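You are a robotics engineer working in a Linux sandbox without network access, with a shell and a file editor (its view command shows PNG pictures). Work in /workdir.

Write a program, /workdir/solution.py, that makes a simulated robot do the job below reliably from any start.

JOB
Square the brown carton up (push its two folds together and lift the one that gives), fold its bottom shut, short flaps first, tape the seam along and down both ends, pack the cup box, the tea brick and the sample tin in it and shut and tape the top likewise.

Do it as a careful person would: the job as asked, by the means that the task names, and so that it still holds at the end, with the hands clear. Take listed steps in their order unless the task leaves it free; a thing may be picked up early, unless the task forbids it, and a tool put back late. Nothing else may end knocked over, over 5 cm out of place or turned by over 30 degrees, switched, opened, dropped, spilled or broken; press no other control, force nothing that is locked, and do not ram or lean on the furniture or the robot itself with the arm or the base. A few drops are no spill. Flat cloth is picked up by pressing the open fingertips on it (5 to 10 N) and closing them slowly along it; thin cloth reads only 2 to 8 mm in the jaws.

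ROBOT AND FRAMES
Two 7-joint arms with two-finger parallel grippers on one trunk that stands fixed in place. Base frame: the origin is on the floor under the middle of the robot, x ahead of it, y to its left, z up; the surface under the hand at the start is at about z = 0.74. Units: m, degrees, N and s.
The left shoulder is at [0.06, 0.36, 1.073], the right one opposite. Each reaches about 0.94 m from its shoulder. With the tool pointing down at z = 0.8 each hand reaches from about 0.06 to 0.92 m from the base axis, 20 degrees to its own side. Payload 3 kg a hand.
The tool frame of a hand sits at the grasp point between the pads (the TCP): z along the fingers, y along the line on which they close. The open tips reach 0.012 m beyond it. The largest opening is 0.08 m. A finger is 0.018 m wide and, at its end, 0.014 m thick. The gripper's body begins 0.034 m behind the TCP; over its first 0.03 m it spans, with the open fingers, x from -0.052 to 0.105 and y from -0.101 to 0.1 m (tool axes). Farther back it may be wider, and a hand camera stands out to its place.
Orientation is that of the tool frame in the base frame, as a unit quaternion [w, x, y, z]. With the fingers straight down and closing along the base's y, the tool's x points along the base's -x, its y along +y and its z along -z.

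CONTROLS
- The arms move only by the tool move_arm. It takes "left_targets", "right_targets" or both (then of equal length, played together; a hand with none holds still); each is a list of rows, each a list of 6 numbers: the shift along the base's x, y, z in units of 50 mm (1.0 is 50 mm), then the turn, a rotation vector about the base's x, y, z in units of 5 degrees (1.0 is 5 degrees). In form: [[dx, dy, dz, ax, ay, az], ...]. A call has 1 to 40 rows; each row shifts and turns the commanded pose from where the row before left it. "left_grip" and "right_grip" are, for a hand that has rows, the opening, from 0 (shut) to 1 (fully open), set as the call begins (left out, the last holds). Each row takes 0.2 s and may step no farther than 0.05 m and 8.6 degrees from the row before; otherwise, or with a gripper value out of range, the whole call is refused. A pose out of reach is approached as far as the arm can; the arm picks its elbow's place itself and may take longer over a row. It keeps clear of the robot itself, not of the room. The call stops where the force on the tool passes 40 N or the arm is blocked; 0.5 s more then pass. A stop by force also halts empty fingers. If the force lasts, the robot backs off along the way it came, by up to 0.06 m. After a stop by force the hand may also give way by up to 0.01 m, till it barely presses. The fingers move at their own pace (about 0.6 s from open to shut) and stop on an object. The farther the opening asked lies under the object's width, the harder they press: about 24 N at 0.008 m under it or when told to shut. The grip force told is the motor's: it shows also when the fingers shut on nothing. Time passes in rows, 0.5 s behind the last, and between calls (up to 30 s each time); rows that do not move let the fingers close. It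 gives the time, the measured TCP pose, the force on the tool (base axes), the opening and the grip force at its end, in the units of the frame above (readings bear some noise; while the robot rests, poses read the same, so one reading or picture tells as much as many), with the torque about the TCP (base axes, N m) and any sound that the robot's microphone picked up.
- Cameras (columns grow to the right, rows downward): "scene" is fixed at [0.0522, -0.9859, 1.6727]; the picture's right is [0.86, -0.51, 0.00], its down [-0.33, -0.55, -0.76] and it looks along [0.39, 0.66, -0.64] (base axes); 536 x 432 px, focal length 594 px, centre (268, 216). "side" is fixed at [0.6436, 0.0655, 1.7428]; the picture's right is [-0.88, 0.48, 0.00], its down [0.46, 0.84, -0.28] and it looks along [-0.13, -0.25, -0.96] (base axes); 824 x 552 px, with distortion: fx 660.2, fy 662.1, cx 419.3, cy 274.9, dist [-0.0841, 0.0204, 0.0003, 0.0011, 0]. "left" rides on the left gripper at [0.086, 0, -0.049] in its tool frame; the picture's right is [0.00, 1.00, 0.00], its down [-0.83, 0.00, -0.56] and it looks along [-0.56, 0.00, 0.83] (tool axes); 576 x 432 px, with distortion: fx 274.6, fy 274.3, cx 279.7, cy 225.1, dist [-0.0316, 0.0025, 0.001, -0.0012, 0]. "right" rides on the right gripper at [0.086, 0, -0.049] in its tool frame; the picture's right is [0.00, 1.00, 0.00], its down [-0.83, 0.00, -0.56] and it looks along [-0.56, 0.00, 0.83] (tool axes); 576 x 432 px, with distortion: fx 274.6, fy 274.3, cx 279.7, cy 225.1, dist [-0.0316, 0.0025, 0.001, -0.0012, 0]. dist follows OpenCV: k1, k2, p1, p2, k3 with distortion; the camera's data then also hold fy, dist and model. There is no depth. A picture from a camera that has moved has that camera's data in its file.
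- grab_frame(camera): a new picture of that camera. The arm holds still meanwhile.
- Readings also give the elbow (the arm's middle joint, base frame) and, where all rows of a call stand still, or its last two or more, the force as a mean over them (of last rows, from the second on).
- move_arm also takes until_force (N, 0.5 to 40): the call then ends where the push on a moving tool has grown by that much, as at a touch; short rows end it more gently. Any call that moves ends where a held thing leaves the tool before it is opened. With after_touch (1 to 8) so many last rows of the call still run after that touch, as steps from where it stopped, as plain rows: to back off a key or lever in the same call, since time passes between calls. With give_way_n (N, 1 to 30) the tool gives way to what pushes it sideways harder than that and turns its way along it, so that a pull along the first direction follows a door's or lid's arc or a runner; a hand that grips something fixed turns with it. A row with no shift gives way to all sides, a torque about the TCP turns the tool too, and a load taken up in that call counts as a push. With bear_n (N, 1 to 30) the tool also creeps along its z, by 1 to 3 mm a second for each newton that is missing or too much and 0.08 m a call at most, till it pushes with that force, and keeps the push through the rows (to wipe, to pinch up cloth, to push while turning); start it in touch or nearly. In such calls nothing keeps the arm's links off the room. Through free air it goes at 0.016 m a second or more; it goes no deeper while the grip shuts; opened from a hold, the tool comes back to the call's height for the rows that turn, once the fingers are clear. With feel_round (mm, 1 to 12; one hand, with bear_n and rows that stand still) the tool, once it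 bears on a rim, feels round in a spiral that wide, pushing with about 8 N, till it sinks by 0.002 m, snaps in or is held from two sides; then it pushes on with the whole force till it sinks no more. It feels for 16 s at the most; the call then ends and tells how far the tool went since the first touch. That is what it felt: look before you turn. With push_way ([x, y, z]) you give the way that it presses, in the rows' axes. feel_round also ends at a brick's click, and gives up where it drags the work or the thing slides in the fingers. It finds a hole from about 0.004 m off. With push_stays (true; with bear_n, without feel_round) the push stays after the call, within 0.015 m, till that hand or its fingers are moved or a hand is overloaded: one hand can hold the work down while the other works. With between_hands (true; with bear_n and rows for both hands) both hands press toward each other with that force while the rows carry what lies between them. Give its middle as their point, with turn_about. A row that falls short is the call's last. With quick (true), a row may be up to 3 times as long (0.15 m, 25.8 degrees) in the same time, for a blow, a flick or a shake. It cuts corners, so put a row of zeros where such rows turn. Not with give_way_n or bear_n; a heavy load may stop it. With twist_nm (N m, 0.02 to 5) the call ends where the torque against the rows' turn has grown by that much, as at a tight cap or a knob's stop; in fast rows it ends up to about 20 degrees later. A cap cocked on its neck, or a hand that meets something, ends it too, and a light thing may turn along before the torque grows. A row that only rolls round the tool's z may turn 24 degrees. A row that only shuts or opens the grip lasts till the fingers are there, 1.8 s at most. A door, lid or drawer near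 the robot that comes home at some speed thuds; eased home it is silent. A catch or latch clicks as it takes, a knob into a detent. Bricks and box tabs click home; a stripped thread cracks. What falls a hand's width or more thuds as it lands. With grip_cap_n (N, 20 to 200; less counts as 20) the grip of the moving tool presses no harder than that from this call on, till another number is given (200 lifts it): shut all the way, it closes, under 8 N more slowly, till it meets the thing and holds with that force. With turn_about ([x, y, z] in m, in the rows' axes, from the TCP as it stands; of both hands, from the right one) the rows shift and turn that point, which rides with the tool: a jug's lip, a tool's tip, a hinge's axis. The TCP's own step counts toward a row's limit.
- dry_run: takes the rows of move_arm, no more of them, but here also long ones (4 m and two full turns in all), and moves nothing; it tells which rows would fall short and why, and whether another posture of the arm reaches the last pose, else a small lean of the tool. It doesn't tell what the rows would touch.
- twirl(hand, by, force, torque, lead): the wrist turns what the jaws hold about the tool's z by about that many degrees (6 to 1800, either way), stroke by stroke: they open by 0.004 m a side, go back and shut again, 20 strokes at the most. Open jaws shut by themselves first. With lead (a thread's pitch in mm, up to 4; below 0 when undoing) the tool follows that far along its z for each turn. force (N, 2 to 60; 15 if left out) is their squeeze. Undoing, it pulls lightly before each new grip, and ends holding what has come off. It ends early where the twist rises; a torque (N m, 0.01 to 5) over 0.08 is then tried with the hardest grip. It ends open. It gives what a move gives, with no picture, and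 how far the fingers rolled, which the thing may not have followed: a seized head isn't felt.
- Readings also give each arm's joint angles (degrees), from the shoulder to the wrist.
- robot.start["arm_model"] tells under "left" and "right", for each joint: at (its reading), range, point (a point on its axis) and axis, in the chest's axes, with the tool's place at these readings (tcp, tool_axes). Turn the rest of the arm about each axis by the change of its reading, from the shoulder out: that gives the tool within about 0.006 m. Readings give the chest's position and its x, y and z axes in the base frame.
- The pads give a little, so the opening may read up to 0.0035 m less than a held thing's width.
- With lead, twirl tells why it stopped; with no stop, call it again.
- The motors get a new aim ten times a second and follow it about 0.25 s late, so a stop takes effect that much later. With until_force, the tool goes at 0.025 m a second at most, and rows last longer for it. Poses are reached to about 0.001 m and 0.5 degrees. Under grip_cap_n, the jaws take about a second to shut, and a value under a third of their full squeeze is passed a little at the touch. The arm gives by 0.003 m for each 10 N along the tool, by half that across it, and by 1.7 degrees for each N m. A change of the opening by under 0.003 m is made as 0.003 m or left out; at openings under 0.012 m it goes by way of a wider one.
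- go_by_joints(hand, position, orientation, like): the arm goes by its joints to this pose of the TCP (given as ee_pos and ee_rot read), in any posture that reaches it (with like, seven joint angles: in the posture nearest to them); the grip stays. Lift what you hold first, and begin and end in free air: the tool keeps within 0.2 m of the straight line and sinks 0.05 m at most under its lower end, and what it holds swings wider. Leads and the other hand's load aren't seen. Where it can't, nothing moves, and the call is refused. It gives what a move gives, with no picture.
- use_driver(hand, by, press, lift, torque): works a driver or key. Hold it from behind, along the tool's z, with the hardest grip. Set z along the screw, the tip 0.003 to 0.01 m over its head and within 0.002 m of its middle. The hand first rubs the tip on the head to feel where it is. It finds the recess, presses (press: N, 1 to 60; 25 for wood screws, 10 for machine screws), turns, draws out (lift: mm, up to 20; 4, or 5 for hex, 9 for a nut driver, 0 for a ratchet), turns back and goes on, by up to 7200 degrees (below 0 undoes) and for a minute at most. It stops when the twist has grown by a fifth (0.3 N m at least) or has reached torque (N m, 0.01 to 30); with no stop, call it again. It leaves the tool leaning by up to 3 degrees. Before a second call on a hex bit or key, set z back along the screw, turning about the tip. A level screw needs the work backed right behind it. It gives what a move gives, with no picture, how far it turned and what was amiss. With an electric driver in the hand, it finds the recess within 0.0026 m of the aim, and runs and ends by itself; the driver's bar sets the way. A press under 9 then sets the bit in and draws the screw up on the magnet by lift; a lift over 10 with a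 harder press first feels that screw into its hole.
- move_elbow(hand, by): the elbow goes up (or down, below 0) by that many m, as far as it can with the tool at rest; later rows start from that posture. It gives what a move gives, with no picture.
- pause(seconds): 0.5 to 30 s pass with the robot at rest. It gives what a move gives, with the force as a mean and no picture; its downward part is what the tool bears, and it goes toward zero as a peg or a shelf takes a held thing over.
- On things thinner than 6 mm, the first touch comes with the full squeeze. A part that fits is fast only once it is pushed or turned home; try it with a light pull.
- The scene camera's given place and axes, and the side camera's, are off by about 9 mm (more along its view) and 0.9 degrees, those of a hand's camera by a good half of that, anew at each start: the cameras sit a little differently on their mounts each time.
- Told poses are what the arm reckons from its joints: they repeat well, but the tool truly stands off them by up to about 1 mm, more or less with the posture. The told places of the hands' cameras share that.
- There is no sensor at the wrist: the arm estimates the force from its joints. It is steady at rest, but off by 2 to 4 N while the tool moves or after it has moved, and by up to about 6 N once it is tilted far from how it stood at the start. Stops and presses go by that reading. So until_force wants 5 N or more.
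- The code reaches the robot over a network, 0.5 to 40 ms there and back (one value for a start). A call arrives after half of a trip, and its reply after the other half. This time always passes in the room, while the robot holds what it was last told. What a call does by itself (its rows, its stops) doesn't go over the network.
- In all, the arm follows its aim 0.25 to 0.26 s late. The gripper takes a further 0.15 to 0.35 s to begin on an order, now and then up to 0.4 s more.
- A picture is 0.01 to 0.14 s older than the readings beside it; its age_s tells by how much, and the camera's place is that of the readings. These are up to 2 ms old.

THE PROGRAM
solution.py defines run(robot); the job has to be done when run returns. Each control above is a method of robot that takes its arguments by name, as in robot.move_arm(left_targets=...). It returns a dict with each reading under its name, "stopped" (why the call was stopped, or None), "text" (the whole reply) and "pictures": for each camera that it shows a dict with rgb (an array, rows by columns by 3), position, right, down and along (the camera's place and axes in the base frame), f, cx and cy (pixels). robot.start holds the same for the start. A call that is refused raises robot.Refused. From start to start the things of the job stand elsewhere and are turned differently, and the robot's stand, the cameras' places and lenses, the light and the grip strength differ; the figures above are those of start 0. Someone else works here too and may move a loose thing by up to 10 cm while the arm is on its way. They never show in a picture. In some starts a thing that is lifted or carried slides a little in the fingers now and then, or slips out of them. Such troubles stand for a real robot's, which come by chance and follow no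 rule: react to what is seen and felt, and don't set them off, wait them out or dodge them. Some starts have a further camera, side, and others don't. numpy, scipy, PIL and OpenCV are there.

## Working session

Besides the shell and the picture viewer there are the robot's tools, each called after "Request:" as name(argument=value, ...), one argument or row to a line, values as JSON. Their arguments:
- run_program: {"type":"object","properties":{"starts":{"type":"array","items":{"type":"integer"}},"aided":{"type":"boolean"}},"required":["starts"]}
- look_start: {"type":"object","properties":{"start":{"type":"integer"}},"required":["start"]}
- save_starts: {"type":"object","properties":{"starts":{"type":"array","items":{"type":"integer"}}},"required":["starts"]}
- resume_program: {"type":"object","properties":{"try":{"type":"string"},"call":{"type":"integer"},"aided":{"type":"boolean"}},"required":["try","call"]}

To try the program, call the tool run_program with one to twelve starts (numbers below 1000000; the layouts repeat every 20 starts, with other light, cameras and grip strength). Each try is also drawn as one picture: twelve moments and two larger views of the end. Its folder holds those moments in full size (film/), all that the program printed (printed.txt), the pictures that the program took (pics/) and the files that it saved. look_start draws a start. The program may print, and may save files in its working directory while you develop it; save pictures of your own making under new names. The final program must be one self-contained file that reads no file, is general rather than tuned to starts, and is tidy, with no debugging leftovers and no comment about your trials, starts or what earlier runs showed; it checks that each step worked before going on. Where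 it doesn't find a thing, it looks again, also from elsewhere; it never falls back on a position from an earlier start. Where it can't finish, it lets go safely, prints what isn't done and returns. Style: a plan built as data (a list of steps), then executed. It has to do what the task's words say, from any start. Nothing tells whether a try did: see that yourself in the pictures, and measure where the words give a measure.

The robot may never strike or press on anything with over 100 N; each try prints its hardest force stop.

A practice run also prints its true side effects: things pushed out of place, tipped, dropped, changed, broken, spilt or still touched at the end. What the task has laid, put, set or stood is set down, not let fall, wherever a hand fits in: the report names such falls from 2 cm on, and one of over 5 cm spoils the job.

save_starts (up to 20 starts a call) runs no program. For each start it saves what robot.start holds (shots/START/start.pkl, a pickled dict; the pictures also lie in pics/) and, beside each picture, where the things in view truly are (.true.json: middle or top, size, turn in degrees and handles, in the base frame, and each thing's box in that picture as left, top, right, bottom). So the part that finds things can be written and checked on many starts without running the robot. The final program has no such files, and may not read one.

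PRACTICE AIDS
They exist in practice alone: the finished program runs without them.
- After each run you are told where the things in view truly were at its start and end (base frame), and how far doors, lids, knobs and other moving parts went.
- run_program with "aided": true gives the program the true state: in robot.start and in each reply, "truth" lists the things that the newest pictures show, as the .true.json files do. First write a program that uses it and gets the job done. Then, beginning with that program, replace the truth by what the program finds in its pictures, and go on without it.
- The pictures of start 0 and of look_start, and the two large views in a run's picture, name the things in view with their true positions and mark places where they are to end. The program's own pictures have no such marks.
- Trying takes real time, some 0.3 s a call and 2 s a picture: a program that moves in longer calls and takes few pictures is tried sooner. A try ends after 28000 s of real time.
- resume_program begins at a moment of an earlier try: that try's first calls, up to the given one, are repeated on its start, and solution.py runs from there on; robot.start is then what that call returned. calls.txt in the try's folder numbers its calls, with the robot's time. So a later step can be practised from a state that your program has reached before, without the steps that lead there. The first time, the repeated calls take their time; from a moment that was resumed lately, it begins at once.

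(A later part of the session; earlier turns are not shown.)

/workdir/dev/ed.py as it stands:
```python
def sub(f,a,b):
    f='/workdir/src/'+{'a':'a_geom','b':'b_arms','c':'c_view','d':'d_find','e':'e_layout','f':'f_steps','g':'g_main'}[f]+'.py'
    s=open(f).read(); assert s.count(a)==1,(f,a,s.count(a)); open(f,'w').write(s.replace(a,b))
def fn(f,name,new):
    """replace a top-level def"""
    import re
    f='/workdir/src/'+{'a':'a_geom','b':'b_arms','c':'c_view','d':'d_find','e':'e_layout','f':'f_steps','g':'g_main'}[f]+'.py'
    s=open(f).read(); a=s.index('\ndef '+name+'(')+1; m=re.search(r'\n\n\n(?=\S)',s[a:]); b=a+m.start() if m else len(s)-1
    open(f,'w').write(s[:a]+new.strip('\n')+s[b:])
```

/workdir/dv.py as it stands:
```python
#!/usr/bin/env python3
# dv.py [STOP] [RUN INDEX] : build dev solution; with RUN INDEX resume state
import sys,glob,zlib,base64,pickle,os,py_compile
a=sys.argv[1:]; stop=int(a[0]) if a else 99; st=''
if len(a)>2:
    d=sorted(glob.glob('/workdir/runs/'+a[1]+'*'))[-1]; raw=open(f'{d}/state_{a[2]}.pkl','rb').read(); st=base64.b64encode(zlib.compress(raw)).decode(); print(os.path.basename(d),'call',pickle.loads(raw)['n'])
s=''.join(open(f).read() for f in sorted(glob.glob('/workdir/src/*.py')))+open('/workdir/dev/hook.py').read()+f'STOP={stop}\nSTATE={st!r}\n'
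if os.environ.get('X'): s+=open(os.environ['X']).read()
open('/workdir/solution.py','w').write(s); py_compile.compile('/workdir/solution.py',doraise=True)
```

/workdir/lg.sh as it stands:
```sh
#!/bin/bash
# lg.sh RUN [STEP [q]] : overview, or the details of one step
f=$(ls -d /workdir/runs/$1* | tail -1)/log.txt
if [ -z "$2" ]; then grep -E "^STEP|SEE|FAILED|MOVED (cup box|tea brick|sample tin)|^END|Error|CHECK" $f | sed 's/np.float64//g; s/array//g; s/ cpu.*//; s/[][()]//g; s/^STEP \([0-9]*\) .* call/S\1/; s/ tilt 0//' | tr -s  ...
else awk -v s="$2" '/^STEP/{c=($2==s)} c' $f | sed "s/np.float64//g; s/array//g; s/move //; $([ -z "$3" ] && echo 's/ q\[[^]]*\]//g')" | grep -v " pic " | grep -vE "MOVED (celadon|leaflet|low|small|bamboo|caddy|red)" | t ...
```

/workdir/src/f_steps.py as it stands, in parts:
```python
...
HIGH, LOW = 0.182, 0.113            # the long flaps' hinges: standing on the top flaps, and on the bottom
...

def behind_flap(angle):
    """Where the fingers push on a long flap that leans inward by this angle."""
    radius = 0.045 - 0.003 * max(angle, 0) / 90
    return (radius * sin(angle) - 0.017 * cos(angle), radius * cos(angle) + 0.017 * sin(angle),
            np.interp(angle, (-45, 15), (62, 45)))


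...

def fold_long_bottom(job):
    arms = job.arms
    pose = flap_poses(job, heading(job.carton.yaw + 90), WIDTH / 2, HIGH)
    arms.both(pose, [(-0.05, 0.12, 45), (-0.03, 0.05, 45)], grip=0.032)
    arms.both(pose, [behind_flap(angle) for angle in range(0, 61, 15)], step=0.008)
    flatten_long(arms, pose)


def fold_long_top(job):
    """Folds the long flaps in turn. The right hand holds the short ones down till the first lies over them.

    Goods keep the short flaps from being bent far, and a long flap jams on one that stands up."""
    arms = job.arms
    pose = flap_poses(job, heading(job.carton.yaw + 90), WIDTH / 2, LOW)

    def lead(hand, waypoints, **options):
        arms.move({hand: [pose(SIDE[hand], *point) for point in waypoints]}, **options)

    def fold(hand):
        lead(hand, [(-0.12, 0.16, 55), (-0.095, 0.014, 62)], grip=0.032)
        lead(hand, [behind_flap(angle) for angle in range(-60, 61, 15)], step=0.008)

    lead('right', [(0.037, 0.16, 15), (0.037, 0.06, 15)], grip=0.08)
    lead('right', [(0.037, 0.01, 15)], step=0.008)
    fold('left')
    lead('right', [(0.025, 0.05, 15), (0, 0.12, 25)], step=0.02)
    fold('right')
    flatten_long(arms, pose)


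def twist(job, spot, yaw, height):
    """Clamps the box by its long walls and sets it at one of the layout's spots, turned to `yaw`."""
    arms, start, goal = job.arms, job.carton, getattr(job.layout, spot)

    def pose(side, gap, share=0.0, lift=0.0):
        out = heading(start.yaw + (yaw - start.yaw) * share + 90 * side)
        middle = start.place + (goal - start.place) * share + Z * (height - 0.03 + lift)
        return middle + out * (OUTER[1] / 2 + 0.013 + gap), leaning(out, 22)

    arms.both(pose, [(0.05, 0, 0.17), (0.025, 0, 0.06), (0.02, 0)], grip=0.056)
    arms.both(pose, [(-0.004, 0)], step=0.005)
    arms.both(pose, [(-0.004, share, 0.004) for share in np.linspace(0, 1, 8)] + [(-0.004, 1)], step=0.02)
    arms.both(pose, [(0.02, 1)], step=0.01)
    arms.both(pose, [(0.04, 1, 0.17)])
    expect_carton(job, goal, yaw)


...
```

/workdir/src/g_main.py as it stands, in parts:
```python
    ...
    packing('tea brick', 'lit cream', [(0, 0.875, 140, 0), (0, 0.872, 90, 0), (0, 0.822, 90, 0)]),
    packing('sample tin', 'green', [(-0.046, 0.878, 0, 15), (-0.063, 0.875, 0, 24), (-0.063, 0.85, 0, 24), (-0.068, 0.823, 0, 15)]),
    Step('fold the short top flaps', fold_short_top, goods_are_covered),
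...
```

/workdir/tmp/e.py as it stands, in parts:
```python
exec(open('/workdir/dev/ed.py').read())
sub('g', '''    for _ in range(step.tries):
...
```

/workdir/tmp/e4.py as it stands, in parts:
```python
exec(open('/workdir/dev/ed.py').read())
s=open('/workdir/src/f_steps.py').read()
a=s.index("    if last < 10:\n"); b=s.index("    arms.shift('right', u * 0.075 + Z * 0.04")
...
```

```bash
cd /workdir && cp src/f_steps.py dev/f_steps_onesided.py && python3 - <<'E'
exec(open('/workdir/dev/ed.py').read())
old=open('runs/074_start60/solution.py').read(); a=old.index('def fold_long('); b=old.index('def twist(')
s=open('src/f_steps.py').read(); c=s.index('def behind_flap('); d=s.index('def twist(')
open('src/f_steps.py','w').write(s[:c]+old[a:b]+s[d:])
sub('g',"fold_long_bottom","partial(fold_long, hinge=HIGH, start=0)")
sub('g',"fold_long_top","partial(fold_long, hinge=LOW, start=-60)")
E
./dv.py 18 074_start68 16; cat dev/x_drop.py
```

```text
074_start68 call 222
DROPS=[(0.0,), (0.2,), (0.4,), (0.6,), (0.1,)]
def drop_test(job):
    arms=job.arms
    for k in range(len(DROPS)+1):
        for tries in range(4):
            try:
                if job.things['tape gun'].quality == 0: recover_gun(job)
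                if np.linalg.norm(job.carton.place - job.layout.taping) > 0.02 or abs(wrap(job.carton.yaw - TAPING_YAW)) > 6:
                    log('  CHECK do twist'); twist(job, 'taping', TAPING_YAW, HIGH); see_carton(job, job.carton)
                take_gun(job); break
            except Failed as e:
                log('  FAILED',e); 
                job.things['tape gun'].quality=0; withdraw(job)
        else: return
        log('  CHECK took it',k)
        if k==len(DROPS): break
        yaw=job.carton.yaw; p=job.carton.place+heading(yaw)*0.1-heading(yaw+90)*0.22+Z*(HIGH+0.12)
        p1,r1=hand_for_gun(p,turn(Z,yaw)@turn(Y,40)@turn(X,90)); p0,r0=arms.aim['right']; s=DROPS[k][0]
        try: arms.go('right',p0+(p1-p0)*s,Rotation.from_rotvec(Rotation.from_matrix(r1@r0.T).as_rotvec()*s).as_matrix()@r0)
        except Failed as e: log('  FAILED',e)
        arms.load=None
        with suppress(Failed): arms.grip('right',0.08)
        with suppress(Failed): arms.shift('right',-arms.aim['right'][1][:,2]*0.06)
        job.things['tape gun'].quality=0; withdraw(job)
    put_gun_back(job)
_search=search
def search(job,name,variants):
    try: _search(job,name,variants)
    finally:
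        t=job.things[name]; tr=job.arms.robot.truth.get('red tape gun')
        log('  SEE search %.3f %.3f yaw %.0f roll %d q%.2f'%(t.x,t.y,t.yaw,t.roll,t.quality),tr and (tr['centre'],tr['yaw'],tr['tilt']))
def _tr(f):
    def g(job,*a): log('  CHECK do',f.__name__); return f(job,*a)
    return g
tip_gun_over,drag_gun,carry_gun_home=map(_tr,(tip_gun_over,drag_gun,carry_gun_home))
PLAN[9].action=drop_test; PLAN[9].check=None; PLAN[9].tries=1

_dt=PLAN[9].action
```

Request:
resume_program(
  try="074_start68",
  call=222,
  aided=true,
)

```text
start 68: the program ran to its end; ended at 486 s after 27 calls; force stops 0; side effects: cup box was let fall 4 cm into its place; sample tin was let fall 4 cm into its place; picture: runs/076_start68/film.png
truly, at the start (base frame, m): brown carton middle [0.483, 0.077, 0.742], turned -83.0 degrees; cup box middle [0.354, 0.256, 0.762], turned 41.0 degrees; brown carton inside top [0.434, 0.07, 0.813], turned -83.0 degrees; tea brick middle [0.471, 0.273, 0.753], turned 115.0 degrees; sample tin middle [0.657, 0.276, 0.762], turned -41.0 degrees; brown carton back top flap middle [0.591, -0.05, 0.751], turned to 0.0 degrees (shut 90.0, open 0.0); brown carton right top flap middle [0.591, -0.081, 0.744], turned to -0.0 degrees (shut 90.0, open 0.0); brown carton front top flap middle [0.573, 0.089, 0.742], turned to 0.0 degrees (shut 90.0, open 0.0); brown carton left top flap middle [0.566, 0.118, 0.748], turned to 0.0 degrees (shut 90.0, open 0.0); brown carton back wall middle [0.501, -0.062, 0.751], turned to 178.0 degrees (shut 90.0, open 0.0); leaflet middle [0.825, -0.081, 0.873], turned -81.0 degrees; brown carton right wall middle [0.505, -0.092, 0.744], turned to 2.0 degrees (shut 90.0, open 0.0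); clay lid rest middle [0.37, 0.425, 0.753], turned 90.0 degrees; brown carton left wall middle [0.479, 0.107, 0.748], turned to 2.0 degrees (shut 90.0, open 0.0); celadon cup middle [0.445, 0.47, 0.755], turned 90.0 degrees; celadon cup middle [0.37, 0.51, 0.755], turned 90.0 degrees
truly, at the end (base frame, m): brown carton middle [0.498, -0.143, 0.797], turned 177.0 degrees; cup box middle [0.528, -0.078, 0.769], turned 177.0 degrees; brown carton inside top [0.501, -0.071, 0.748], turned 177.0 degrees; tea brick middle [0.492, -0.07, 0.802], turned 88.0 degrees; sample tin middle [0.44, -0.071, 0.769], turned -132.0 degrees; brown carton back top flap middle [0.499, 0.031, 0.872], turned to -58.1 degrees (shut 90.0, open 0.0); brown carton front top flap middle [0.496, -0.172, 0.873], turned to -56.9 degrees (shut 90.0, open 0.0); brown carton left top flap middle [0.564, -0.075, 0.851], turned to 87.0 degrees (shut 90.0, open 0.0); brown carton right top flap middle [0.431, -0.066, 0.851], turned to 86.8 degrees (shut 90.0, open 0.0); brown carton back wall middle [0.498, 0.001, 0.797], turned to 92.7 degrees (shut 90.0, open 0.0); red tape gun middle [0.48, -0.406, 0.769], turned 1.0 degrees; brown carton left wall middle [0.599, -0.075, 0.797], turned to 87.3 degrees (shut 90.0, open 0.0); brown carton right wall middle [0.396, -0.066, 0.797], turned to 87.3 degrees (shut 90.0, open 0.0)
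truly, parts that move: brown carton back top flap turns from 90 (shut) to 0 (open) degrees: 0 at the start, -100.1 to 1.4 on the way, -58.1 at the end; brown carton right top flap turns from 90 (shut) to 0 (open) degrees: -0 at the start, -4.7 to 143.6 on the way, 86.8 at the end; brown carton front top flap turns from 90 (shut) to 0 (open) degrees: 0 at the start, -98.2 to 2.2 on the way, -56.9 at the end; brown carton left top flap turns from 90 (shut) to 0 (open) degrees: 0 at the start, -1.6 to 144 on the way, 87 at the end; brown carton back wall turns from 90 (shut) to 0 (open) degrees: 178 at the start, 45 to 178 on the way, 92.7 at the end; brown carton right wall turns from 90 (shut) to 0 (open) degrees: 2 at the start, 2 to 135 on the way, 87.3 at the end; brown carton left wall turns from 90 (shut) to 0 (open) degrees: 2 at the start, 2 to 135 on the way, 87.3 at the end; brown carton left bottom flap turns from 90 (shut) to 0 (open) degrees: 0 at the start, 0 to 149.3 on the way, 89.7 at the end
All steps are done.
```

```bash
cd /workdir && ./lg.sh 076 16 q; grep -h "let fall" runs/07*/printed.txt | head -3; ls runs/076_start68; cat runs/076_start68/printed.txt
```

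```text
STEP 16 pack the sample tin call 222 t=425
 .223 427s l[0.658 0.274 1.001] F[ 1 0 -1] g80 q[ 6 13 -2 112 19 55 -97] btf=-58 ftf=-56 
 .224 428s l[0.659 0.274 0.83 ] F[ 1 -1 1] g80 q[ 7 30 -1 115 27 36 -106] 
 locate green 0.6575 0.2723 -55.6 q0.94 []
 SEE sample tin q0.94 err [ 0.5 -3.7] -14.6 tilt 0
 .226 430s l[0.657 0.272 0.83 ] F[1 0 0] g72 q[ 7 30 0 115 27 36 -106] 
 .227 432s l[0.657 0.272 0.785] F[ 2 -1 -1] g72 q[ 6 36 1 114 28 32 -108] 
 .228 434s l[0.657 0.272 0.785] F[ 1 -1 -1] g54 q[ 6 36 1 114 28 32 -108] 
 .229 435s paus l[0.657 0.272 0.785] F[ 1 0 -1] g54 q[ 6 36 1 114 28 32 -108] r[ 0.526 -0.266 1.172] F[-1 2 2] g80 q[ 9 -13 2 117 2 80 -80] 
 .230 437s l[0.657 0.272 0.845] F[ 2 0 -2] g54 q[ 8 28 -2 116 27 37 -106] 
 .231 438s l[0.657 0.272 0.966] F[ 1 0 -2] g54 q[ 8 16 -3 114 21 50 -99] 
 .232 442s l[ 0.452 -0.071 0.966] F[-1 0 -2] g54 q[ 29 19 17 108 6 64 -138] bbf=90 fbf=90 lbf=89 rbf=89 rw=87 
 .233 444s l[ 0.452 -0.072 0.879] F[ 0 -1 -1] g54 q[ 29 27 17 111 4 54 -138] 
 .234 446s l[ 0.434 -0.072 0.831] F[ 7 -1 12] g54 q[ 30 30 17 114 3 46 -137] btf=-76 ftf=-76 rtf=-4 
 MOVED sample tin [ 0.437 -0.072 0.808] [ 0.441 -0.073 0.769] -130.0 0
 .235 449s l[ 0.435 -0.072 0.834] F[0 1 3] g67 q[ 30 30 17 115 3 46 -137] btf=-68 ftf=-69 
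 .236 452s l[ 0.452 -0.072 1. ] F[-1 0 -1] g67 q[ 26 17 20 107 5 68 -137] btf=-58 ftf=-57 
 .237 456s l[0.525 0.122 1.173] F[ 0 -1 -1] g80 q[ 16 -5 10 109 4 79 -66] r[ 0.526 -0.265 1.172] F[0 0 2] g80 q[ 9 -13 2 117 2 80 -80] 
 locate card 0.4978 -0.0718 -0.4 q0.92 [ -2. -61. -56. -1. -2.]
 SEE carton 0.498 -0.072 -0.4 q0.92 [ -2. -61. -56. -1. -2.] err (([ 0.3, -1.8]), (0.1)) btf=-58 ftf=-57 rw=87 cpu 1.3
 CHECK green 9.3
calls.txt
film
film.png
log.txt
pics
printed.txt
solution.py
state_16.pkl
state_17.pkl
state_18.pkl
All steps are done.
```

```bash
cd /workdir && python3 - <<'E'
exec(open('/workdir/dev/ed.py').read())
sub('g',"[(-0.046, 0.878, 0, 15), (-0.063, 0.875, 0, 24), (-0.063, 0.85, 0, 24), (-0.068, 0.823, 0, 15)])",
"""[(-0.046, 0.878, 0, 15), (-0.063, 0.875, 0, 24), (-0.063, 0.853, 0, 24),
                                    (-0.068, 0.84, 0, 15), (-0.068, 0.823, 0, 15)])""")
E
./dv.py
```

```text
(no output)
```

Request:
run_program(
  starts=[72,73,74,75,76,77,78,79,80,81,82,83],
  aided=true,
)

```text
start 72: the program ran to its end; ended at 733 s after 358 calls; force stops 0; side effects: cup box was let fall 3 cm into its place; sample tin was let fall 4 cm into its place; picture: runs/077_start72/film.png
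truly, at the start (base frame, m): brown carton middle [0.48, -0.124, 0.742], turned 12.0 degrees; cup box middle [0.399, 0.123, 0.762], turned 76.0 degrees; brown carton inside top [0.49, -0.173, 0.813], turned 12.0 degrees; tea brick middle [0.494, 0.163, 0.753], turned -94.0 degrees; sample tin middle [0.687, 0.106, 0.762], turned -46.0 degrees; small caddy middle [0.523, 0.365, 0.765], turned 90.0 degrees; celadon strainer middle [0.605, 0.395, 0.752], turned 90.0 degrees; leaflet middle [0.854, 0.33, 0.873], turned -90.0 degrees; brown carton left bottom flap middle [0.468, -0.216, 0.748], turned to 0.0 degrees (shut 90.0, open 0.0); brown carton front bottom flap middle [0.498, -0.213, 0.742], turned to 0.0 degrees (shut 90.0, open 0.0); bamboo scoop middle [0.673, 0.44, 0.747], turned -90.0 degrees; brown carton back bottom flap middle [0.635, -0.185, 0.751], turned to 0.0 degrees (shut 90.0, open 0.0); red tape gun middle [0.536, -0.42, 0.769], turned 24.0 degrees; caddy stopper middle [0.523, 0.44, 0.751], turned 90.0 degrees; brown carton left wall middle [0.45, -0.13, 0.748], turned to 2.0 degrees (shut 90.0, open 0.0); celadon pitcher middle [0.605, 0.49, 0.766], turned -90.0 degrees
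truly, at the end (base frame, m): brown carton middle [0.523, -0.095, 0.797], turned -153.0 degrees; cup box middle [0.519, -0.022, 0.769], turned -153.0 degrees; brown carton inside top [0.491, -0.031, 0.748], turned -153.0 degrees; tea brick middle [0.482, -0.037, 0.801], turned -63.0 degrees; sample tin middle [0.434, -0.063, 0.769], turned 160.0 degrees; brown carton right top flap middle [0.429, -0.061, 0.849], turned to 90.0 degrees (shut 90.0, open 0.0); brown carton left top flap middle [0.548, -0.004, 0.849], turned to 90.0 degrees (shut 90.0, open 0.0); brown carton front top flap middle [0.507, -0.063, 0.853], turned to 90.3 degrees (shut 90.0, open 0.0); brown carton back top flap middle [0.469, -0.002, 0.853], turned to 90.3 degrees (shut 90.0, open 0.0); brown carton right wall middle [0.397, -0.078, 0.797], turned to 87.5 degrees (shut 90.0, open 0.0); brown carton left wall middle [0.579, 0.014, 0.797], turned to 87.5 degrees (shut 90.0, open 0.0); brown carton back wall middle [0.453, 0.03, 0.797], turned to 92.5 degrees (shut 90.0, open 0.0); brown carton left bottom flap middle [0.548, -0.004, 0.745], turned to 89.7 degrees (shut 90.0, open 0.0); brown carton front bottom flap middle [0.507, -0.063, 0.742], turned to 90.0 degrees (shut 90.0, open 0.0); brown carton back bottom flap middle [0.469, -0.002, 0.742], turned to 90.0 degrees (shut 90.0, open 0.0); small caddy middle [0.523, 0.365, 0.765], turned 90.0 degrees
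truly, parts that move: brown carton left bottom flap turns from 90 (shut) to 0 (open) degrees: 0 at the start, 0 to 149.4 on the way, 89.7 at the end; brown carton front bottom flap turns from 90 (shut) to 0 (open) degrees: 0 at the start, -0.2 to 90.3 on the way, 90 at the end; brown carton back bottom flap turns from 90 (shut) to 0 (open) degrees: 0 at the start, -0.1 to 90.4 on the way, 90 at the end; brown carton left wall turns from 90 (shut) to 0 (open) degrees: 2 at the start, 2 to 135 on the way, 87.5 at the end; brown carton left top flap turns from 90 (shut) to 0 (open) degrees: 0 at the start, -1.7 to 144.1 on the way, 90 at the end; brown carton front top flap turns from 90 (shut) to 0 (open) degrees: 0 at the start, -98.4 to 90.3 on the way, 90.3 at the end; brown carton back top flap turns from 90 (shut) to 0 (open) degrees: 0 at the start, -97 to 90.3 on the way, 90.3 at the end; brown carton back wall turns from 90 (shut) to 0 (open) degrees: 178 at the start, 45 to 178 on the way, 92.5 at the end
All steps are done.

start 73: the program ran to its end; ended at 691 s after 331 calls; force stops 0; side effects: cup box was let fall 3 cm into its place; sample tin was let fall 2 cm into its place; picture: runs/077_start73/film.png
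truly, at the start (base frame, m): brown carton middle [0.484, -0.242, 0.742], turned -135.0 degrees; cup box middle [0.355, 0.09, 0.762], turned 20.0 degrees; brown carton inside top [0.449, -0.207, 0.813], turned -135.0 degrees; tea brick middle [0.525, -0.01, 0.753], turned 78.0 degrees; sample tin middle [0.53, 0.101, 0.762], turned 121.0 degrees; brown carton left top flap middle [0.567, -0.283, 0.748], turned to 0.0 degrees (shut 90.0, open 0.0); brown carton front top flap middle [0.549, -0.307, 0.742], turned to 0.0 degrees (shut 90.0, open 0.0); brown carton back top flap middle [0.45, -0.406, 0.751], turned to 0.0 degrees (shut 90.0, open 0.0); brown carton left wall middle [0.505, -0.221, 0.748], turned to 2.0 degrees (shut 90.0, open 0.0); leaflet middle [0.793, -0.426, 0.873], turned -97.0 degrees; brown carton right top flap middle [0.426, -0.424, 0.744], turned to -0.0 degrees (shut 90.0, open 0.0); small caddy middle [0.473, 0.215, 0.765], turned 90.0 degrees; brown carton back wall middle [0.385, -0.341, 0.751], turned to 178.0 degrees (shut 90.0, open 0.0); celadon strainer middle [0.555, 0.245, 0.752], turned 90.0 degrees; brown carton right wall middle [0.364, -0.363, 0.744], turned to 2.0 degrees (shut 90.0, open 0.0); caddy stopper middle [0.473, 0.29, 0.751], turned 90.0 degrees
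truly, at the end (base frame, m): brown carton middle [0.523, -0.133, 0.797], turned -153.0 degrees; cup box middle [0.52, -0.057, 0.769], turned -154.0 degrees; brown carton inside top [0.491, -0.069, 0.748], turned -153.0 degrees; tea brick middle [0.482, -0.073, 0.801], turned 117.0 degrees; sample tin middle [0.436, -0.102, 0.769], turned 26.0 degrees; brown carton left top flap middle [0.548, -0.042, 0.849], turned to 90.0 degrees (shut 90.0, open 0.0); brown carton right top flap middle [0.428, -0.099, 0.849], turned to 90.0 degrees (shut 90.0, open 0.0); brown carton back top flap middle [0.469, -0.04, 0.853], turned to 90.3 degrees (shut 90.0, open 0.0); brown carton front top flap middle [0.507, -0.101, 0.853], turned to 90.3 degrees (shut 90.0, open 0.0); brown carton left wall middle [0.579, -0.025, 0.797], turned to 87.6 degrees (shut 90.0, open 0.0); brown carton right wall middle [0.397, -0.116, 0.797], turned to 87.6 degrees (shut 90.0, open 0.0); brown carton back wall middle [0.453, -0.008, 0.797], turned to 92.4 degrees (shut 90.0, open 0.0); small caddy middle [0.473, 0.215, 0.765], turned 90.0 degrees; celadon strainer middle [0.555, 0.245, 0.752], turned 90.0 degrees; leaflet middle [0.804, 0.18, 0.873], turned -90.0 degrees; brown carton left bottom flap middle [0.548, -0.042, 0.745], turned to 89.7 degrees (shut 90.0, open 0.0)
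truly, parts that move: brown carton left top flap turns from 90 (shut) to 0 (open) degrees: 0 at the start, -2 to 144 on the way, 90 at the end; brown carton front top flap turns from 90 (shut) to 0 (open) degrees: 0 at the start, -98.9 to 90.3 on the way, 90.3 at the end; brown carton back top flap turns from 90 (shut) to 0 (open) degrees: 0 at the start, -97.2 to 90.3 on the way, 90.3 at the end; brown carton left wall turns from 90 (shut) to 0 (open) degrees: 2 at the start, 2 to 135 on the way, 87.6 at the end; brown carton right top flap turns from 90 (shut) to 0 (open) degrees: -0 at the start, -4 to 143.5 on the way, 90 at the end; brown carton back wall turns from 90 (shut) to 0 (open) degrees: 178 at the start, 45 to 178 on the way, 92.4 at the end; brown carton right wall turns from 90 (shut) to 0 (open) degrees: 2 at the start, 2 to 135 on the way, 87.6 at the end; brown carton back bottom flap turns from 90 (shut) to 0 (open) degrees: 0 at the start, -0.1 to 90.3 on the way, 90 at the end
All steps are done.

start 74: the program ran to its end; ended at 728 s after 360 calls; force stops 1, the hardest at 40 N; side effects: sample tin was let fall 4 cm into its place; picture: runs/077_start74/film.png
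truly, at the start (base frame, m): brown carton middle [0.601, -0.07, 0.742], turned -146.0 degrees; cup box middle [0.435, 0.171, 0.762], turned -105.0 degrees; brown carton inside top [0.573, -0.029, 0.813], turned -146.0 degrees; tea brick middle [0.55, 0.176, 0.753], turned -93.0 degrees; sample tin middle [0.643, 0.28, 0.762], turned 3.0 degrees; brown carton back top flap middle [0.536, -0.224, 0.751], turned to 0.0 degrees (shut 90.0, open 0.0); brown carton front top flap middle [0.652, -0.146, 0.742], turned to 0.0 degrees (shut 90.0, open 0.0); brown carton left top flap middle [0.675, -0.126, 0.748], turned to 0.0 degrees (shut 90.0, open 0.0); brown carton right top flap middle [0.508, -0.237, 0.744], turned to -0.0 degrees (shut 90.0, open 0.0); red tape gun middle [0.601, -0.411, 0.769], turned 10.0 degrees; brown carton back wall middle [0.485, -0.148, 0.751], turned to 178.0 degrees (shut 90.0, open 0.0); leaflet middle [0.877, -0.163, 0.873], turned -91.0 degrees; brown carton left wall middle [0.626, -0.053, 0.748], turned to 2.0 degrees (shut 90.0, open 0.0); brown carton right wall middle [0.46, -0.165, 0.744], turned to 2.0 degrees (shut 90.0, open 0.0); small caddy middle [0.573, 0.365, 0.765], turned 90.0 degrees; clay lid rest middle [0.42, 0.375, 0.753], turned 90.0 degrees
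truly, at the end (base frame, m): brown carton middle [0.523, -0.095, 0.797], turned -153.0 degrees; cup box middle [0.516, -0.022, 0.769], turned 27.0 degrees; brown carton inside top [0.491, -0.031, 0.748], turned -153.0 degrees; tea brick middle [0.483, -0.037, 0.801], turned -63.0 degrees; sample tin middle [0.435, -0.064, 0.769], turned -16.0 degrees; brown carton left top flap middle [0.548, -0.004, 0.849], turned to 90.0 degrees (shut 90.0, open 0.0); brown carton right top flap middle [0.429, -0.061, 0.849], turned to 90.0 degrees (shut 90.0, open 0.0); brown carton back top flap middle [0.47, -0.001, 0.853], turned to 90.3 degrees (shut 90.0, open 0.0); brown carton front top flap middle [0.507, -0.064, 0.853], turned to 90.3 degrees (shut 90.0, open 0.0); brown carton left wall middle [0.579, 0.013, 0.797], turned to 87.9 degrees (shut 90.0, open 0.0); brown carton right wall middle [0.397, -0.078, 0.797], turned to 87.9 degrees (shut 90.0, open 0.0); brown carton back wall middle [0.454, 0.031, 0.797], turned to 92.1 degrees (shut 90.0, open 0.0); brown carton left bottom flap middle [0.548, -0.004, 0.745], turned to 89.7 degrees (shut 90.0, open 0.0); brown carton back bottom flap middle [0.47, -0.001, 0.742], turned to 90.0 degrees (shut 90.0, open 0.0); brown carton front bottom flap middle [0.507, -0.064, 0.742], turned to 90.0 degrees (shut 90.0, open 0.0); small caddy middle [0.573, 0.365, 0.765], turned 90.0 degrees
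truly, parts that move: brown carton back top flap turns from 90 (shut) to 0 (open) degrees: 0 at the start, -98 to 90.3 on the way, 90.3 at the end; brown carton front top flap turns from 90 (shut) to 0 (open) degrees: 0 at the start, -99.3 to 90.3 on the way, 90.3 at the end; brown carton left top flap turns from 90 (shut) to 0 (open) degrees: 0 at the start, -2.4 to 142.3 on the way, 90 at the end; brown carton right top flap turns from 90 (shut) to 0 (open) degrees: -0 at the start, -4.9 to 143.6 on the way, 90 at the end; brown carton back wall turns from 90 (shut) to 0 (open) degrees: 178 at the start, 45 to 178 on the way, 92.1 at the end; brown carton left wall turns from 90 (shut) to 0 (open) degrees: 2 at the start, 2 to 135 on the way, 87.9 at the end; brown carton right wall turns from 90 (shut) to 0 (open) degrees: 2 at the start, 2 to 135 on the way, 87.9 at the end; brown carton right bottom flap turns from 90 (shut) to 0 (open) degrees: -0 at the start, -0 to 149.1 on the way, 89.7 at the end
open its top wide: stopped in row 6 (right hand): the force on the tool passed its limit at 40 N (the readings are from after the stop); the commanded pose is now the measured one
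All steps are done.

start 75: the program ran to its end; ended at 670 s after 315 calls; force stops 0; side effects: cup box was let fall 3 cm into its place; sample tin was let fall 3 cm into its place; picture: runs/077_start75/film.png
truly, at the start (base frame, m): brown carton middle [0.5, 0.002, 0.742], turned -93.0 degrees; cup box middle [0.567, 0.316, 0.762], turned -6.0 degrees; brown carton inside top [0.451, 0.004, 0.813], turned -93.0 degrees; tea brick middle [0.655, 0.188, 0.753], turned 141.0 degrees; sample tin middle [0.442, 0.283, 0.762], turned 162.0 degrees; small caddy middle [0.523, 0.415, 0.765], turned 90.0 degrees; celadon cup middle [0.445, 0.47, 0.755], turned 90.0 degrees; clay lid rest middle [0.37, 0.425, 0.753], turned 90.0 degrees; brown carton back top flap middle [0.584, -0.143, 0.751], turned to 0.0 degrees (shut 90.0, open 0.0); caddy stopper middle [0.523, 0.49, 0.751], turned 90.0 degrees; brown carton right top flap middle [0.578, -0.173, 0.744], turned to -0.0 degrees (shut 90.0, open 0.0); celadon strainer middle [0.605, 0.445, 0.752], turned 90.0 degrees; brown carton back wall middle [0.492, -0.138, 0.751], turned to 178.0 degrees (shut 90.0, open 0.0); brown carton front top flap middle [0.592, -0.004, 0.742], turned to 0.0 degrees (shut 90.0, open 0.0); brown carton right wall middle [0.491, -0.168, 0.744], turned to 2.0 degrees (shut 90.0, open 0.0); celadon cup middle [0.37, 0.51, 0.755], turned 90.0 degrees
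truly, at the end (base frame, m): brown carton middle [0.524, -0.096, 0.797], turned -153.0 degrees; cup box middle [0.518, -0.023, 0.769], turned 26.0 degrees; brown carton inside top [0.491, -0.032, 0.748], turned -153.0 degrees; tea brick middle [0.484, -0.041, 0.801], turned 116.0 degrees; sample tin middle [0.437, -0.062, 0.769], turned 98.0 degrees; brown carton left top flap middle [0.549, -0.004, 0.849], turned to 90.0 degrees (shut 90.0, open 0.0); brown carton right top flap middle [0.429, -0.062, 0.849], turned to 90.0 degrees (shut 90.0, open 0.0); brown carton back top flap middle [0.47, -0.002, 0.853], turned to 90.3 degrees (shut 90.0, open 0.0); brown carton front top flap middle [0.508, -0.064, 0.853], turned to 90.3 degrees (shut 90.0, open 0.0); brown carton left wall middle [0.58, 0.013, 0.797], turned to 87.7 degrees (shut 90.0, open 0.0); brown carton right wall middle [0.398, -0.079, 0.797], turned to 87.7 degrees (shut 90.0, open 0.0); brown carton back wall middle [0.454, 0.03, 0.797], turned to 92.3 degrees (shut 90.0, open 0.0); brown carton left bottom flap middle [0.549, -0.004, 0.745], turned to 89.7 degrees (shut 90.0, open 0.0); brown carton back bottom flap middle [0.47, -0.002, 0.742], turned to 90.0 degrees (shut 90.0, open 0.0); brown carton front bottom flap middle [0.508, -0.064, 0.742], turned to 90.0 degrees (shut 90.0, open 0.0); red tape gun middle [0.575, -0.356, 0.769], turned 0.0 degrees
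truly, parts that move: brown carton back top flap turns from 90 (shut) to 0 (open) degrees: 0 at the start, -96.5 to 90.3 on the way, 90.3 at the end; brown carton right top flap turns from 90 (shut) to 0 (open) degrees: -0 at the start, -3.8 to 143 on the way, 90 at the end; brown carton back wall turns from 90 (shut) to 0 (open) degrees: 178 at the start, 45 to 178 on the way, 92.3 at the end; brown carton front top flap turns from 90 (shut) to 0 (open) degrees: 0 at the start, -96.5 to 90.3 on the way, 90.3 at the end; brown carton right wall turns from 90 (shut) to 0 (open) degrees: 2 at the start, 2 to 135 on the way, 87.7 at the end; brown carton back bottom flap turns from 90 (shut) to 0 (open) degrees: 0 at the start, -1.1 to 90.3 on the way, 90 at the end; brown carton right bottom flap turns from 90 (shut) to 0 (open) degrees: -0 at the start, -0 to 149.8 on the way, 89.7 at the end; brown carton left bottom flap turns from 90 (shut) to 0 (open) degrees: 0 at the start, 0 to 149.3 on the way, 89.7 at the end
All steps are done.

start 76: the program ran to its end; ended at 759 s after 386 calls; force stops 0; side effects: cup box was let fall 4 cm into its place; sample tin was let fall 3 cm into its place; picture: runs/077_start76/film.png
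truly, at the start (base frame, m): brown carton middle [0.52, -0.174, 0.742], turned -98.0 degrees; cup box middle [0.353, 0.086, 0.762], turned -70.0 degrees; brown carton inside top [0.471, -0.167, 0.813], turned -98.0 degrees; tea brick middle [0.613, 0.021, 0.753], turned 73.0 degrees; sample tin middle [0.452, 0.018, 0.762], turned 172.0 degrees; brown carton back bottom flap middle [0.411, -0.3, 0.751], turned to 0.0 degrees (shut 90.0, open 0.0); brown carton right bottom flap middle [0.411, -0.33, 0.744], turned to -0.0 degrees (shut 90.0, open 0.0); brown carton back wall middle [0.501, -0.312, 0.751], turned to 178.0 degrees (shut 90.0, open 0.0); brown carton right wall middle [0.497, -0.342, 0.744], turned to 2.0 degrees (shut 90.0, open 0.0); brown carton front bottom flap middle [0.43, -0.161, 0.742], turned to 0.0 degrees (shut 90.0, open 0.0); brown carton back top flap middle [0.592, -0.324, 0.751], turned to 0.0 degrees (shut 90.0, open 0.0); brown carton left bottom flap middle [0.437, -0.132, 0.748], turned to 0.0 degrees (shut 90.0, open 0.0); red tape gun middle [0.45, -0.528, 0.769], turned 14.0 degrees; brown carton left wall middle [0.524, -0.144, 0.748], turned to 2.0 degrees (shut 90.0, open 0.0); leaflet middle [0.804, 0.23, 0.873], turned -90.0 degrees; brown carton front top flap middle [0.611, -0.186, 0.742], turned to 0.0 degrees (shut 90.0, open 0.0)
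truly, at the end (base frame, m): brown carton middle [0.524, -0.095, 0.797], turned -153.0 degrees; cup box middle [0.516, -0.025, 0.769], turned 26.0 degrees; brown carton inside top [0.491, -0.031, 0.748], turned -153.0 degrees; tea brick middle [0.484, -0.034, 0.802], turned 117.0 degrees; sample tin middle [0.435, -0.06, 0.769], turned 33.0 degrees; brown carton right top flap middle [0.429, -0.061, 0.849], turned to 90.0 degrees (shut 90.0, open 0.0); brown carton left top flap middle [0.549, -0.003, 0.849], turned to 90.0 degrees (shut 90.0, open 0.0); brown carton back top flap middle [0.47, -0.001, 0.853], turned to 90.3 degrees (shut 90.0, open 0.0); brown carton front top flap middle [0.508, -0.063, 0.853], turned to 90.3 degrees (shut 90.0, open 0.0); brown carton right wall middle [0.398, -0.078, 0.797], turned to 87.7 degrees (shut 90.0, open 0.0); brown carton left wall middle [0.58, 0.014, 0.797], turned to 87.7 degrees (shut 90.0, open 0.0); brown carton back wall middle [0.454, 0.031, 0.797], turned to 92.3 degrees (shut 90.0, open 0.0); small caddy middle [0.473, 0.265, 0.765], turned 90.0 degrees; celadon strainer middle [0.555, 0.295, 0.752], turned 90.0 degrees; brown carton left bottom flap middle [0.549, -0.003, 0.745], turned to 89.7 degrees (shut 90.0, open 0.0); leaflet middle [0.804, 0.23, 0.873], turned -90.0 degrees
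truly, parts that move: brown carton back bottom flap turns from 90 (shut) to 0 (open) degrees: 0 at the start, -0.2 to 90.4 on the way, 90 at the end; brown carton right bottom flap turns from 90 (shut) to 0 (open) degrees: -0 at the start, -0 to 149.8 on the way, 89.7 at the end; brown carton back wall turns from 90 (shut) to 0 (open) degrees: 178 at the start, 45 to 178 on the way, 92.3 at the end; brown carton right wall turns from 90 (shut) to 0 (open) degrees: 2 at the start, 2 to 135 on the way, 87.7 at the end; brown carton front bottom flap turns from 90 (shut) to 0 (open) degrees: 0 at the start, 0 to 90.3 on the way, 90 at the end; brown carton back top flap turns from 90 (shut) to 0 (open) degrees: 0 at the start, -97.8 to 90.3 on the way, 90.3 at the end; brown carton left bottom flap turns from 90 (shut) to 0 (open) degrees: 0 at the start, 0 to 149.5 on the way, 89.7 at the end; brown carton left wall turns from 90 (shut) to 0 (open) degrees: 2 at the start, 2 to 135 on the way, 87.7 at the end
make room for the carton: the tea brick slipped out of the fingers
All steps are done.

start 77: the program ran to its end; ended at 709 s after 338 calls; force stops 0; side effects: cup box was let fall 4 cm into its place; sample tin was let fall 2 cm into its place; picture: runs/077_start77/film.png
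truly, at the start (base frame, m): brown carton middle [0.519, -0.177, 0.742], turned -64.0 degrees; cup box middle [0.431, 0.084, 0.762], turned 130.0 degrees; brown carton inside top [0.475, -0.198, 0.813], turned -64.0 degrees; tea brick middle [0.554, 0.016, 0.753], turned -135.0 degrees; sample tin middle [0.579, 0.175, 0.762], turned 173.0 degrees; brown carton back wall middle [0.581, -0.302, 0.751], turned to 178.0 degrees (shut 90.0, open 0.0); brown carton back bottom flap middle [0.499, -0.342, 0.751], turned to 0.0 degrees (shut 90.0, open 0.0); brown carton back top flap middle [0.663, -0.262, 0.751], turned to 0.0 degrees (shut 90.0, open 0.0); brown carton left wall middle [0.506, -0.15, 0.748], turned to 2.0 degrees (shut 90.0, open 0.0); brown carton right bottom flap middle [0.516, -0.368, 0.744], turned to -0.0 degrees (shut 90.0, open 0.0); brown carton front bottom flap middle [0.437, -0.217, 0.742], turned to 0.0 degrees (shut 90.0, open 0.0); brown carton left bottom flap middle [0.427, -0.188, 0.748], turned to 0.0 degrees (shut 90.0, open 0.0); brown carton front top flap middle [0.601, -0.136, 0.742], turned to 0.0 degrees (shut 90.0, open 0.0); brown carton left top flap middle [0.584, -0.111, 0.748], turned to 0.0 degrees (shut 90.0, open 0.0); leaflet middle [0.854, 0.23, 0.873], turned -90.0 degrees; leaflet middle [0.846, -0.219, 0.873], turned -87.0 degrees
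truly, at the end (base frame, m): brown carton middle [0.522, -0.097, 0.797], turned -153.0 degrees; cup box middle [0.519, -0.022, 0.769], turned -154.0 degrees; brown carton inside top [0.49, -0.033, 0.748], turned -153.0 degrees; tea brick middle [0.483, -0.038, 0.801], turned 117.0 degrees; sample tin middle [0.436, -0.065, 0.769], turned 154.0 degrees; brown carton right top flap middle [0.429, -0.063, 0.849], turned to 90.0 degrees (shut 90.0, open 0.0); brown carton left top flap middle [0.547, -0.004, 0.849], turned to 90.0 degrees (shut 90.0, open 0.0); brown carton front top flap middle [0.506, -0.065, 0.853], turned to 90.3 degrees (shut 90.0, open 0.0); brown carton back top flap middle [0.47, -0.002, 0.853], turned to 90.3 degrees (shut 90.0, open 0.0); brown carton right wall middle [0.397, -0.08, 0.797], turned to 88.5 degrees (shut 90.0, open 0.0); brown carton left wall middle [0.579, 0.013, 0.797], turned to 88.5 degrees (shut 90.0, open 0.0); brown carton back wall middle [0.454, 0.03, 0.797], turned to 91.5 degrees (shut 90.0, open 0.0); small caddy middle [0.523, 0.265, 0.765], turned 90.0 degrees; celadon strainer middle [0.605, 0.295, 0.752], turned 90.0 degrees; brown carton left bottom flap middle [0.547, -0.004, 0.745], turned to 89.7 degrees (shut 90.0, open 0.0); brown carton front bottom flap middle [0.506, -0.065, 0.742], turned to 90.0 degrees (shut 90.0, open 0.0)
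truly, parts that move: brown carton back wall turns from 90 (shut) to 0 (open) degrees: 178 at the start, 45 to 178 on the way, 91.5 at the end; brown carton back bottom flap turns from 90 (shut) to 0 (open) degrees: 0 at the start, -0.3 to 90.4 on the way, 90 at the end; brown carton back top flap turns from 90 (shut) to 0 (open) degrees: 0 at the start, -97 to 90.3 on the way, 90.3 at the end; brown carton left wall turns from 90 (shut) to 0 (open) degrees: 2 at the start, 2 to 135 on the way, 88.5 at the end; brown carton right bottom flap turns from 90 (shut) to 0 (open) degrees: -0 at the start, -0 to 149.4 on the way, 89.7 at the end; brown carton front bottom flap turns from 90 (shut) to 0 (open) degrees: 0 at the start, 0 to 90.3 on the way, 90 at the end; brown carton left bottom flap turns from 90 (shut) to 0 (open) degrees: 0 at the start, 0 to 149 on the way, 89.7 at the end; brown carton front top flap turns from 90 (shut) to 0 (open) degrees: 0 at the start, -97.8 to 90.3 on the way, 90.3 at the end
All steps are done.

start 78: the program ran to its end; ended at 708 s after 344 calls; force stops 0; side effects: cup box was let fall 4 cm into its place; sample tin was let fall 4 cm into its place; picture: runs/077_start78/film.png
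truly, at the start (base frame, m): brown carton middle [0.468, -0.164, 0.742], turned -106.0 degrees; cup box middle [0.339, 0.02, 0.762], turned -39.0 degrees; brown carton inside top [0.42, -0.151, 0.813], turned -106.0 degrees; tea brick middle [0.48, 0.138, 0.753], turned 42.0 degrees; sample tin middle [0.621, 0.141, 0.762], turned 28.0 degrees; small caddy middle [0.473, 0.265, 0.765], turned 90.0 degrees; celadon strainer middle [0.555, 0.295, 0.752], turned 90.0 degrees; caddy stopper middle [0.473, 0.34, 0.751], turned 90.0 degrees; celadon cup middle [0.395, 0.32, 0.755], turned 90.0 degrees; clay lid rest middle [0.32, 0.275, 0.753], turned 90.0 degrees; brown carton back wall middle [0.43, -0.299, 0.751], turned to 178.0 degrees (shut 90.0, open 0.0); brown carton back top flap middle [0.518, -0.324, 0.751], turned to 0.0 degrees (shut 90.0, open 0.0); brown carton right wall middle [0.422, -0.328, 0.744], turned to 2.0 degrees (shut 90.0, open 0.0); celadon pitcher middle [0.555, 0.39, 0.766], turned -90.0 degrees; brown carton right top flap middle [0.506, -0.352, 0.744], turned to -0.0 degrees (shut 90.0, open 0.0); bamboo scoop middle [0.623, 0.34, 0.747], turned -90.0 degrees
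truly, at the end (base frame, m): brown carton middle [0.476, -0.095, 0.797], turned -153.0 degrees; cup box middle [0.469, -0.021, 0.769], turned 28.0 degrees; brown carton inside top [0.443, -0.031, 0.748], turned -153.0 degrees; brown carton left top flap middle [0.499, -0.003, 0.849], turned to 90.0 degrees (shut 90.0, open 0.0); brown carton right top flap middle [0.381, -0.062, 0.849], turned to 90.0 degrees (shut 90.0, open 0.0); brown carton back top flap middle [0.421, -0.002, 0.853], turned to 90.3 degrees (shut 90.0, open 0.0); brown carton front top flap middle [0.459, -0.063, 0.853], turned to 90.3 degrees (shut 90.0, open 0.0); brown carton left wall middle [0.53, 0.015, 0.797], turned to 87.6 degrees (shut 90.0, open 0.0); brown carton right wall middle [0.35, -0.079, 0.797], turned to 87.6 degrees (shut 90.0, open 0.0); brown carton back wall middle [0.404, 0.03, 0.797], turned to 92.4 degrees (shut 90.0, open 0.0); small caddy middle [0.473, 0.265, 0.765], turned 90.0 degrees; celadon strainer middle [0.555, 0.295, 0.752], turned 90.0 degrees; brown carton left bottom flap middle [0.499, -0.003, 0.745], turned to 89.7 degrees (shut 90.0, open 0.0); brown carton right bottom flap middle [0.381, -0.062, 0.745], turned to 89.7 degrees (shut 90.0, open 0.0); brown carton back bottom flap middle [0.421, -0.002, 0.742], turned to 90.0 degrees (shut 90.0, open 0.0); brown carton front bottom flap middle [0.459, -0.063, 0.742], turned to 90.0 degrees (shut 90.0, open 0.0)
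truly, parts that move: brown carton back wall turns from 90 (shut) to 0 (open) degrees: 178 at the start, 45 to 178 on the way, 92.4 at the end; brown carton back top flap turns from 90 (shut) to 0 (open) degrees: 0 at the start, -96 to 90.3 on the way, 90.3 at the end; brown carton right wall turns from 90 (shut) to 0 (open) degrees: 2 at the start, 2 to 135 on the way, 87.6 at the end; brown carton right top flap turns from 90 (shut) to 0 (open) degrees: -0 at the start, -3.7 to 143.5 on the way, 90 at the end; brown carton back bottom flap turns from 90 (shut) to 0 (open) degrees: 0 at the start, -0.4 to 90.3 on the way, 90 at the end; brown carton right bottom flap turns from 90 (shut) to 0 (open) degrees: -0 at the start, -0 to 149.5 on the way, 89.7 at the end; brown carton front bottom flap turns from 90 (shut) to 0 (open) degrees: 0 at the start, -0.2 to 90.4 on the way, 90 at the end; brown carton left bottom flap turns from 90 (shut) to 0 (open) degrees: 0 at the start, 0 to 149.9 on the way, 89.7 at the end
All steps are done.

start 79: the program ran to its end; ended at 812 s after 402 calls; force stops 0; side effects: cup box was let fall 4 cm into its place; sample tin was let fall 3 cm into its place; picture: runs/077_start79/film.png
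truly, at the start (base frame, m): brown carton middle [0.523, -0.061, 0.742], turned -117.0 degrees; cup box middle [0.414, 0.185, 0.762], turned 170.0 degrees; brown carton inside top [0.478, -0.039, 0.813], turned -117.0 degrees; tea brick middle [0.332, 0.087, 0.753], turned -7.0 degrees; sample tin middle [0.326, -0.005, 0.762], turned -34.0 degrees; brown carton back top flap middle [0.541, -0.227, 0.751], turned to 0.0 degrees (shut 90.0, open 0.0); brown carton back wall middle [0.459, -0.186, 0.751], turned to 178.0 degrees (shut 90.0, open 0.0); leaflet middle [0.804, 0.33, 0.873], turned -90.0 degrees; brown carton back bottom flap middle [0.378, -0.145, 0.751], turned to 0.0 degrees (shut 90.0, open 0.0); celadon strainer middle [0.555, 0.395, 0.752], turned 90.0 degrees; brown carton right bottom flap middle [0.368, -0.173, 0.744], turned to -0.0 degrees (shut 90.0, open 0.0); red tape gun middle [0.458, -0.409, 0.769], turned -5.0 degrees; brown carton front top flap middle [0.604, -0.103, 0.742], turned to 0.0 degrees (shut 90.0, open 0.0); bamboo scoop middle [0.623, 0.44, 0.747], turned -90.0 degrees; brown carton left top flap middle [0.614, -0.074, 0.748], turned to 0.0 degrees (shut 90.0, open 0.0); small caddy middle [0.473, 0.365, 0.765], turned 90.0 degrees
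truly, at the end (base frame, m): brown carton middle [0.511, -0.096, 0.797], turned -153.0 degrees; cup box middle [0.508, -0.02, 0.769], turned -153.0 degrees; brown carton inside top [0.479, -0.031, 0.748], turned -153.0 degrees; tea brick middle [0.468, -0.035, 0.801], turned 117.0 degrees; sample tin middle [0.424, -0.062, 0.769], turned -157.0 degrees; brown carton left top flap middle [0.537, -0.004, 0.849], turned to 90.0 degrees (shut 90.0, open 0.0); brown carton right top flap middle [0.417, -0.061, 0.849], turned to 90.0 degrees (shut 90.0, open 0.0); brown carton front top flap middle [0.495, -0.064, 0.853], turned to 90.3 degrees (shut 90.0, open 0.0); brown carton back top flap middle [0.458, -0.002, 0.853], turned to 90.3 degrees (shut 90.0, open 0.0); brown carton left wall middle [0.568, 0.013, 0.797], turned to 87.6 degrees (shut 90.0, open 0.0); brown carton right wall middle [0.386, -0.078, 0.797], turned to 87.6 degrees (shut 90.0, open 0.0); brown carton back wall middle [0.442, 0.03, 0.797], turned to 92.4 degrees (shut 90.0, open 0.0); brown carton left bottom flap middle [0.537, -0.004, 0.745], turned to 89.7 degrees (shut 90.0, open 0.0); brown carton front bottom flap middle [0.495, -0.064, 0.742], turned to 90.0 degrees (shut 90.0, open 0.0); brown carton back bottom flap middle [0.458, -0.002, 0.742], turned to 90.0 degrees (shut 90.0, open 0.0); red tape gun middle [0.51, -0.396, 0.769], turned 3.0 degrees
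truly, parts that move: brown carton back top flap turns from 90 (shut) to 0 (open) degrees: 0 at the start, -97.3 to 90.4 on the way, 90.3 at the end; brown carton back wall turns from 90 (shut) to 0 (open) degrees: 178 at the start, 45 to 178 on the way, 92.4 at the end; brown carton back bottom flap turns from 90 (shut) to 0 (open) degrees: 0 at the start, -0.3 to 90.4 on the way, 90 at the end; brown carton right bottom flap turns from 90 (shut) to 0 (open) degrees: -0 at the start, -0 to 149.6 on the way, 89.7 at the end; brown carton front top flap turns from 90 (shut) to 0 (open) degrees: 0 at the start, -99.2 to 90.3 on the way, 90.3 at the end; brown carton left top flap turns from 90 (shut) to 0 (open) degrees: 0 at the start, -1.6 to 143.9 on the way, 90 at the end; brown carton right wall turns from 90 (shut) to 0 (open) degrees: 2 at the start, 2 to 135 on the way, 87.6 at the end; brown carton right top flap turns from 90 (shut) to 0 (open) degrees: -0 at the start, -4.8 to 143.5 on the way, 90 at the end
pack the sample tin: the sample tin slipped out of the fingers
tape the top: the tape gun has shifted in the fingers
tape the top: the tape gun slipped out of the fingers
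All steps are done.

start 80: the program ran to its end; ended at 741 s after 357 calls; force stops 0; side effects: sample tin was let fall 4 cm into its place; picture: runs/077_start80/film.png
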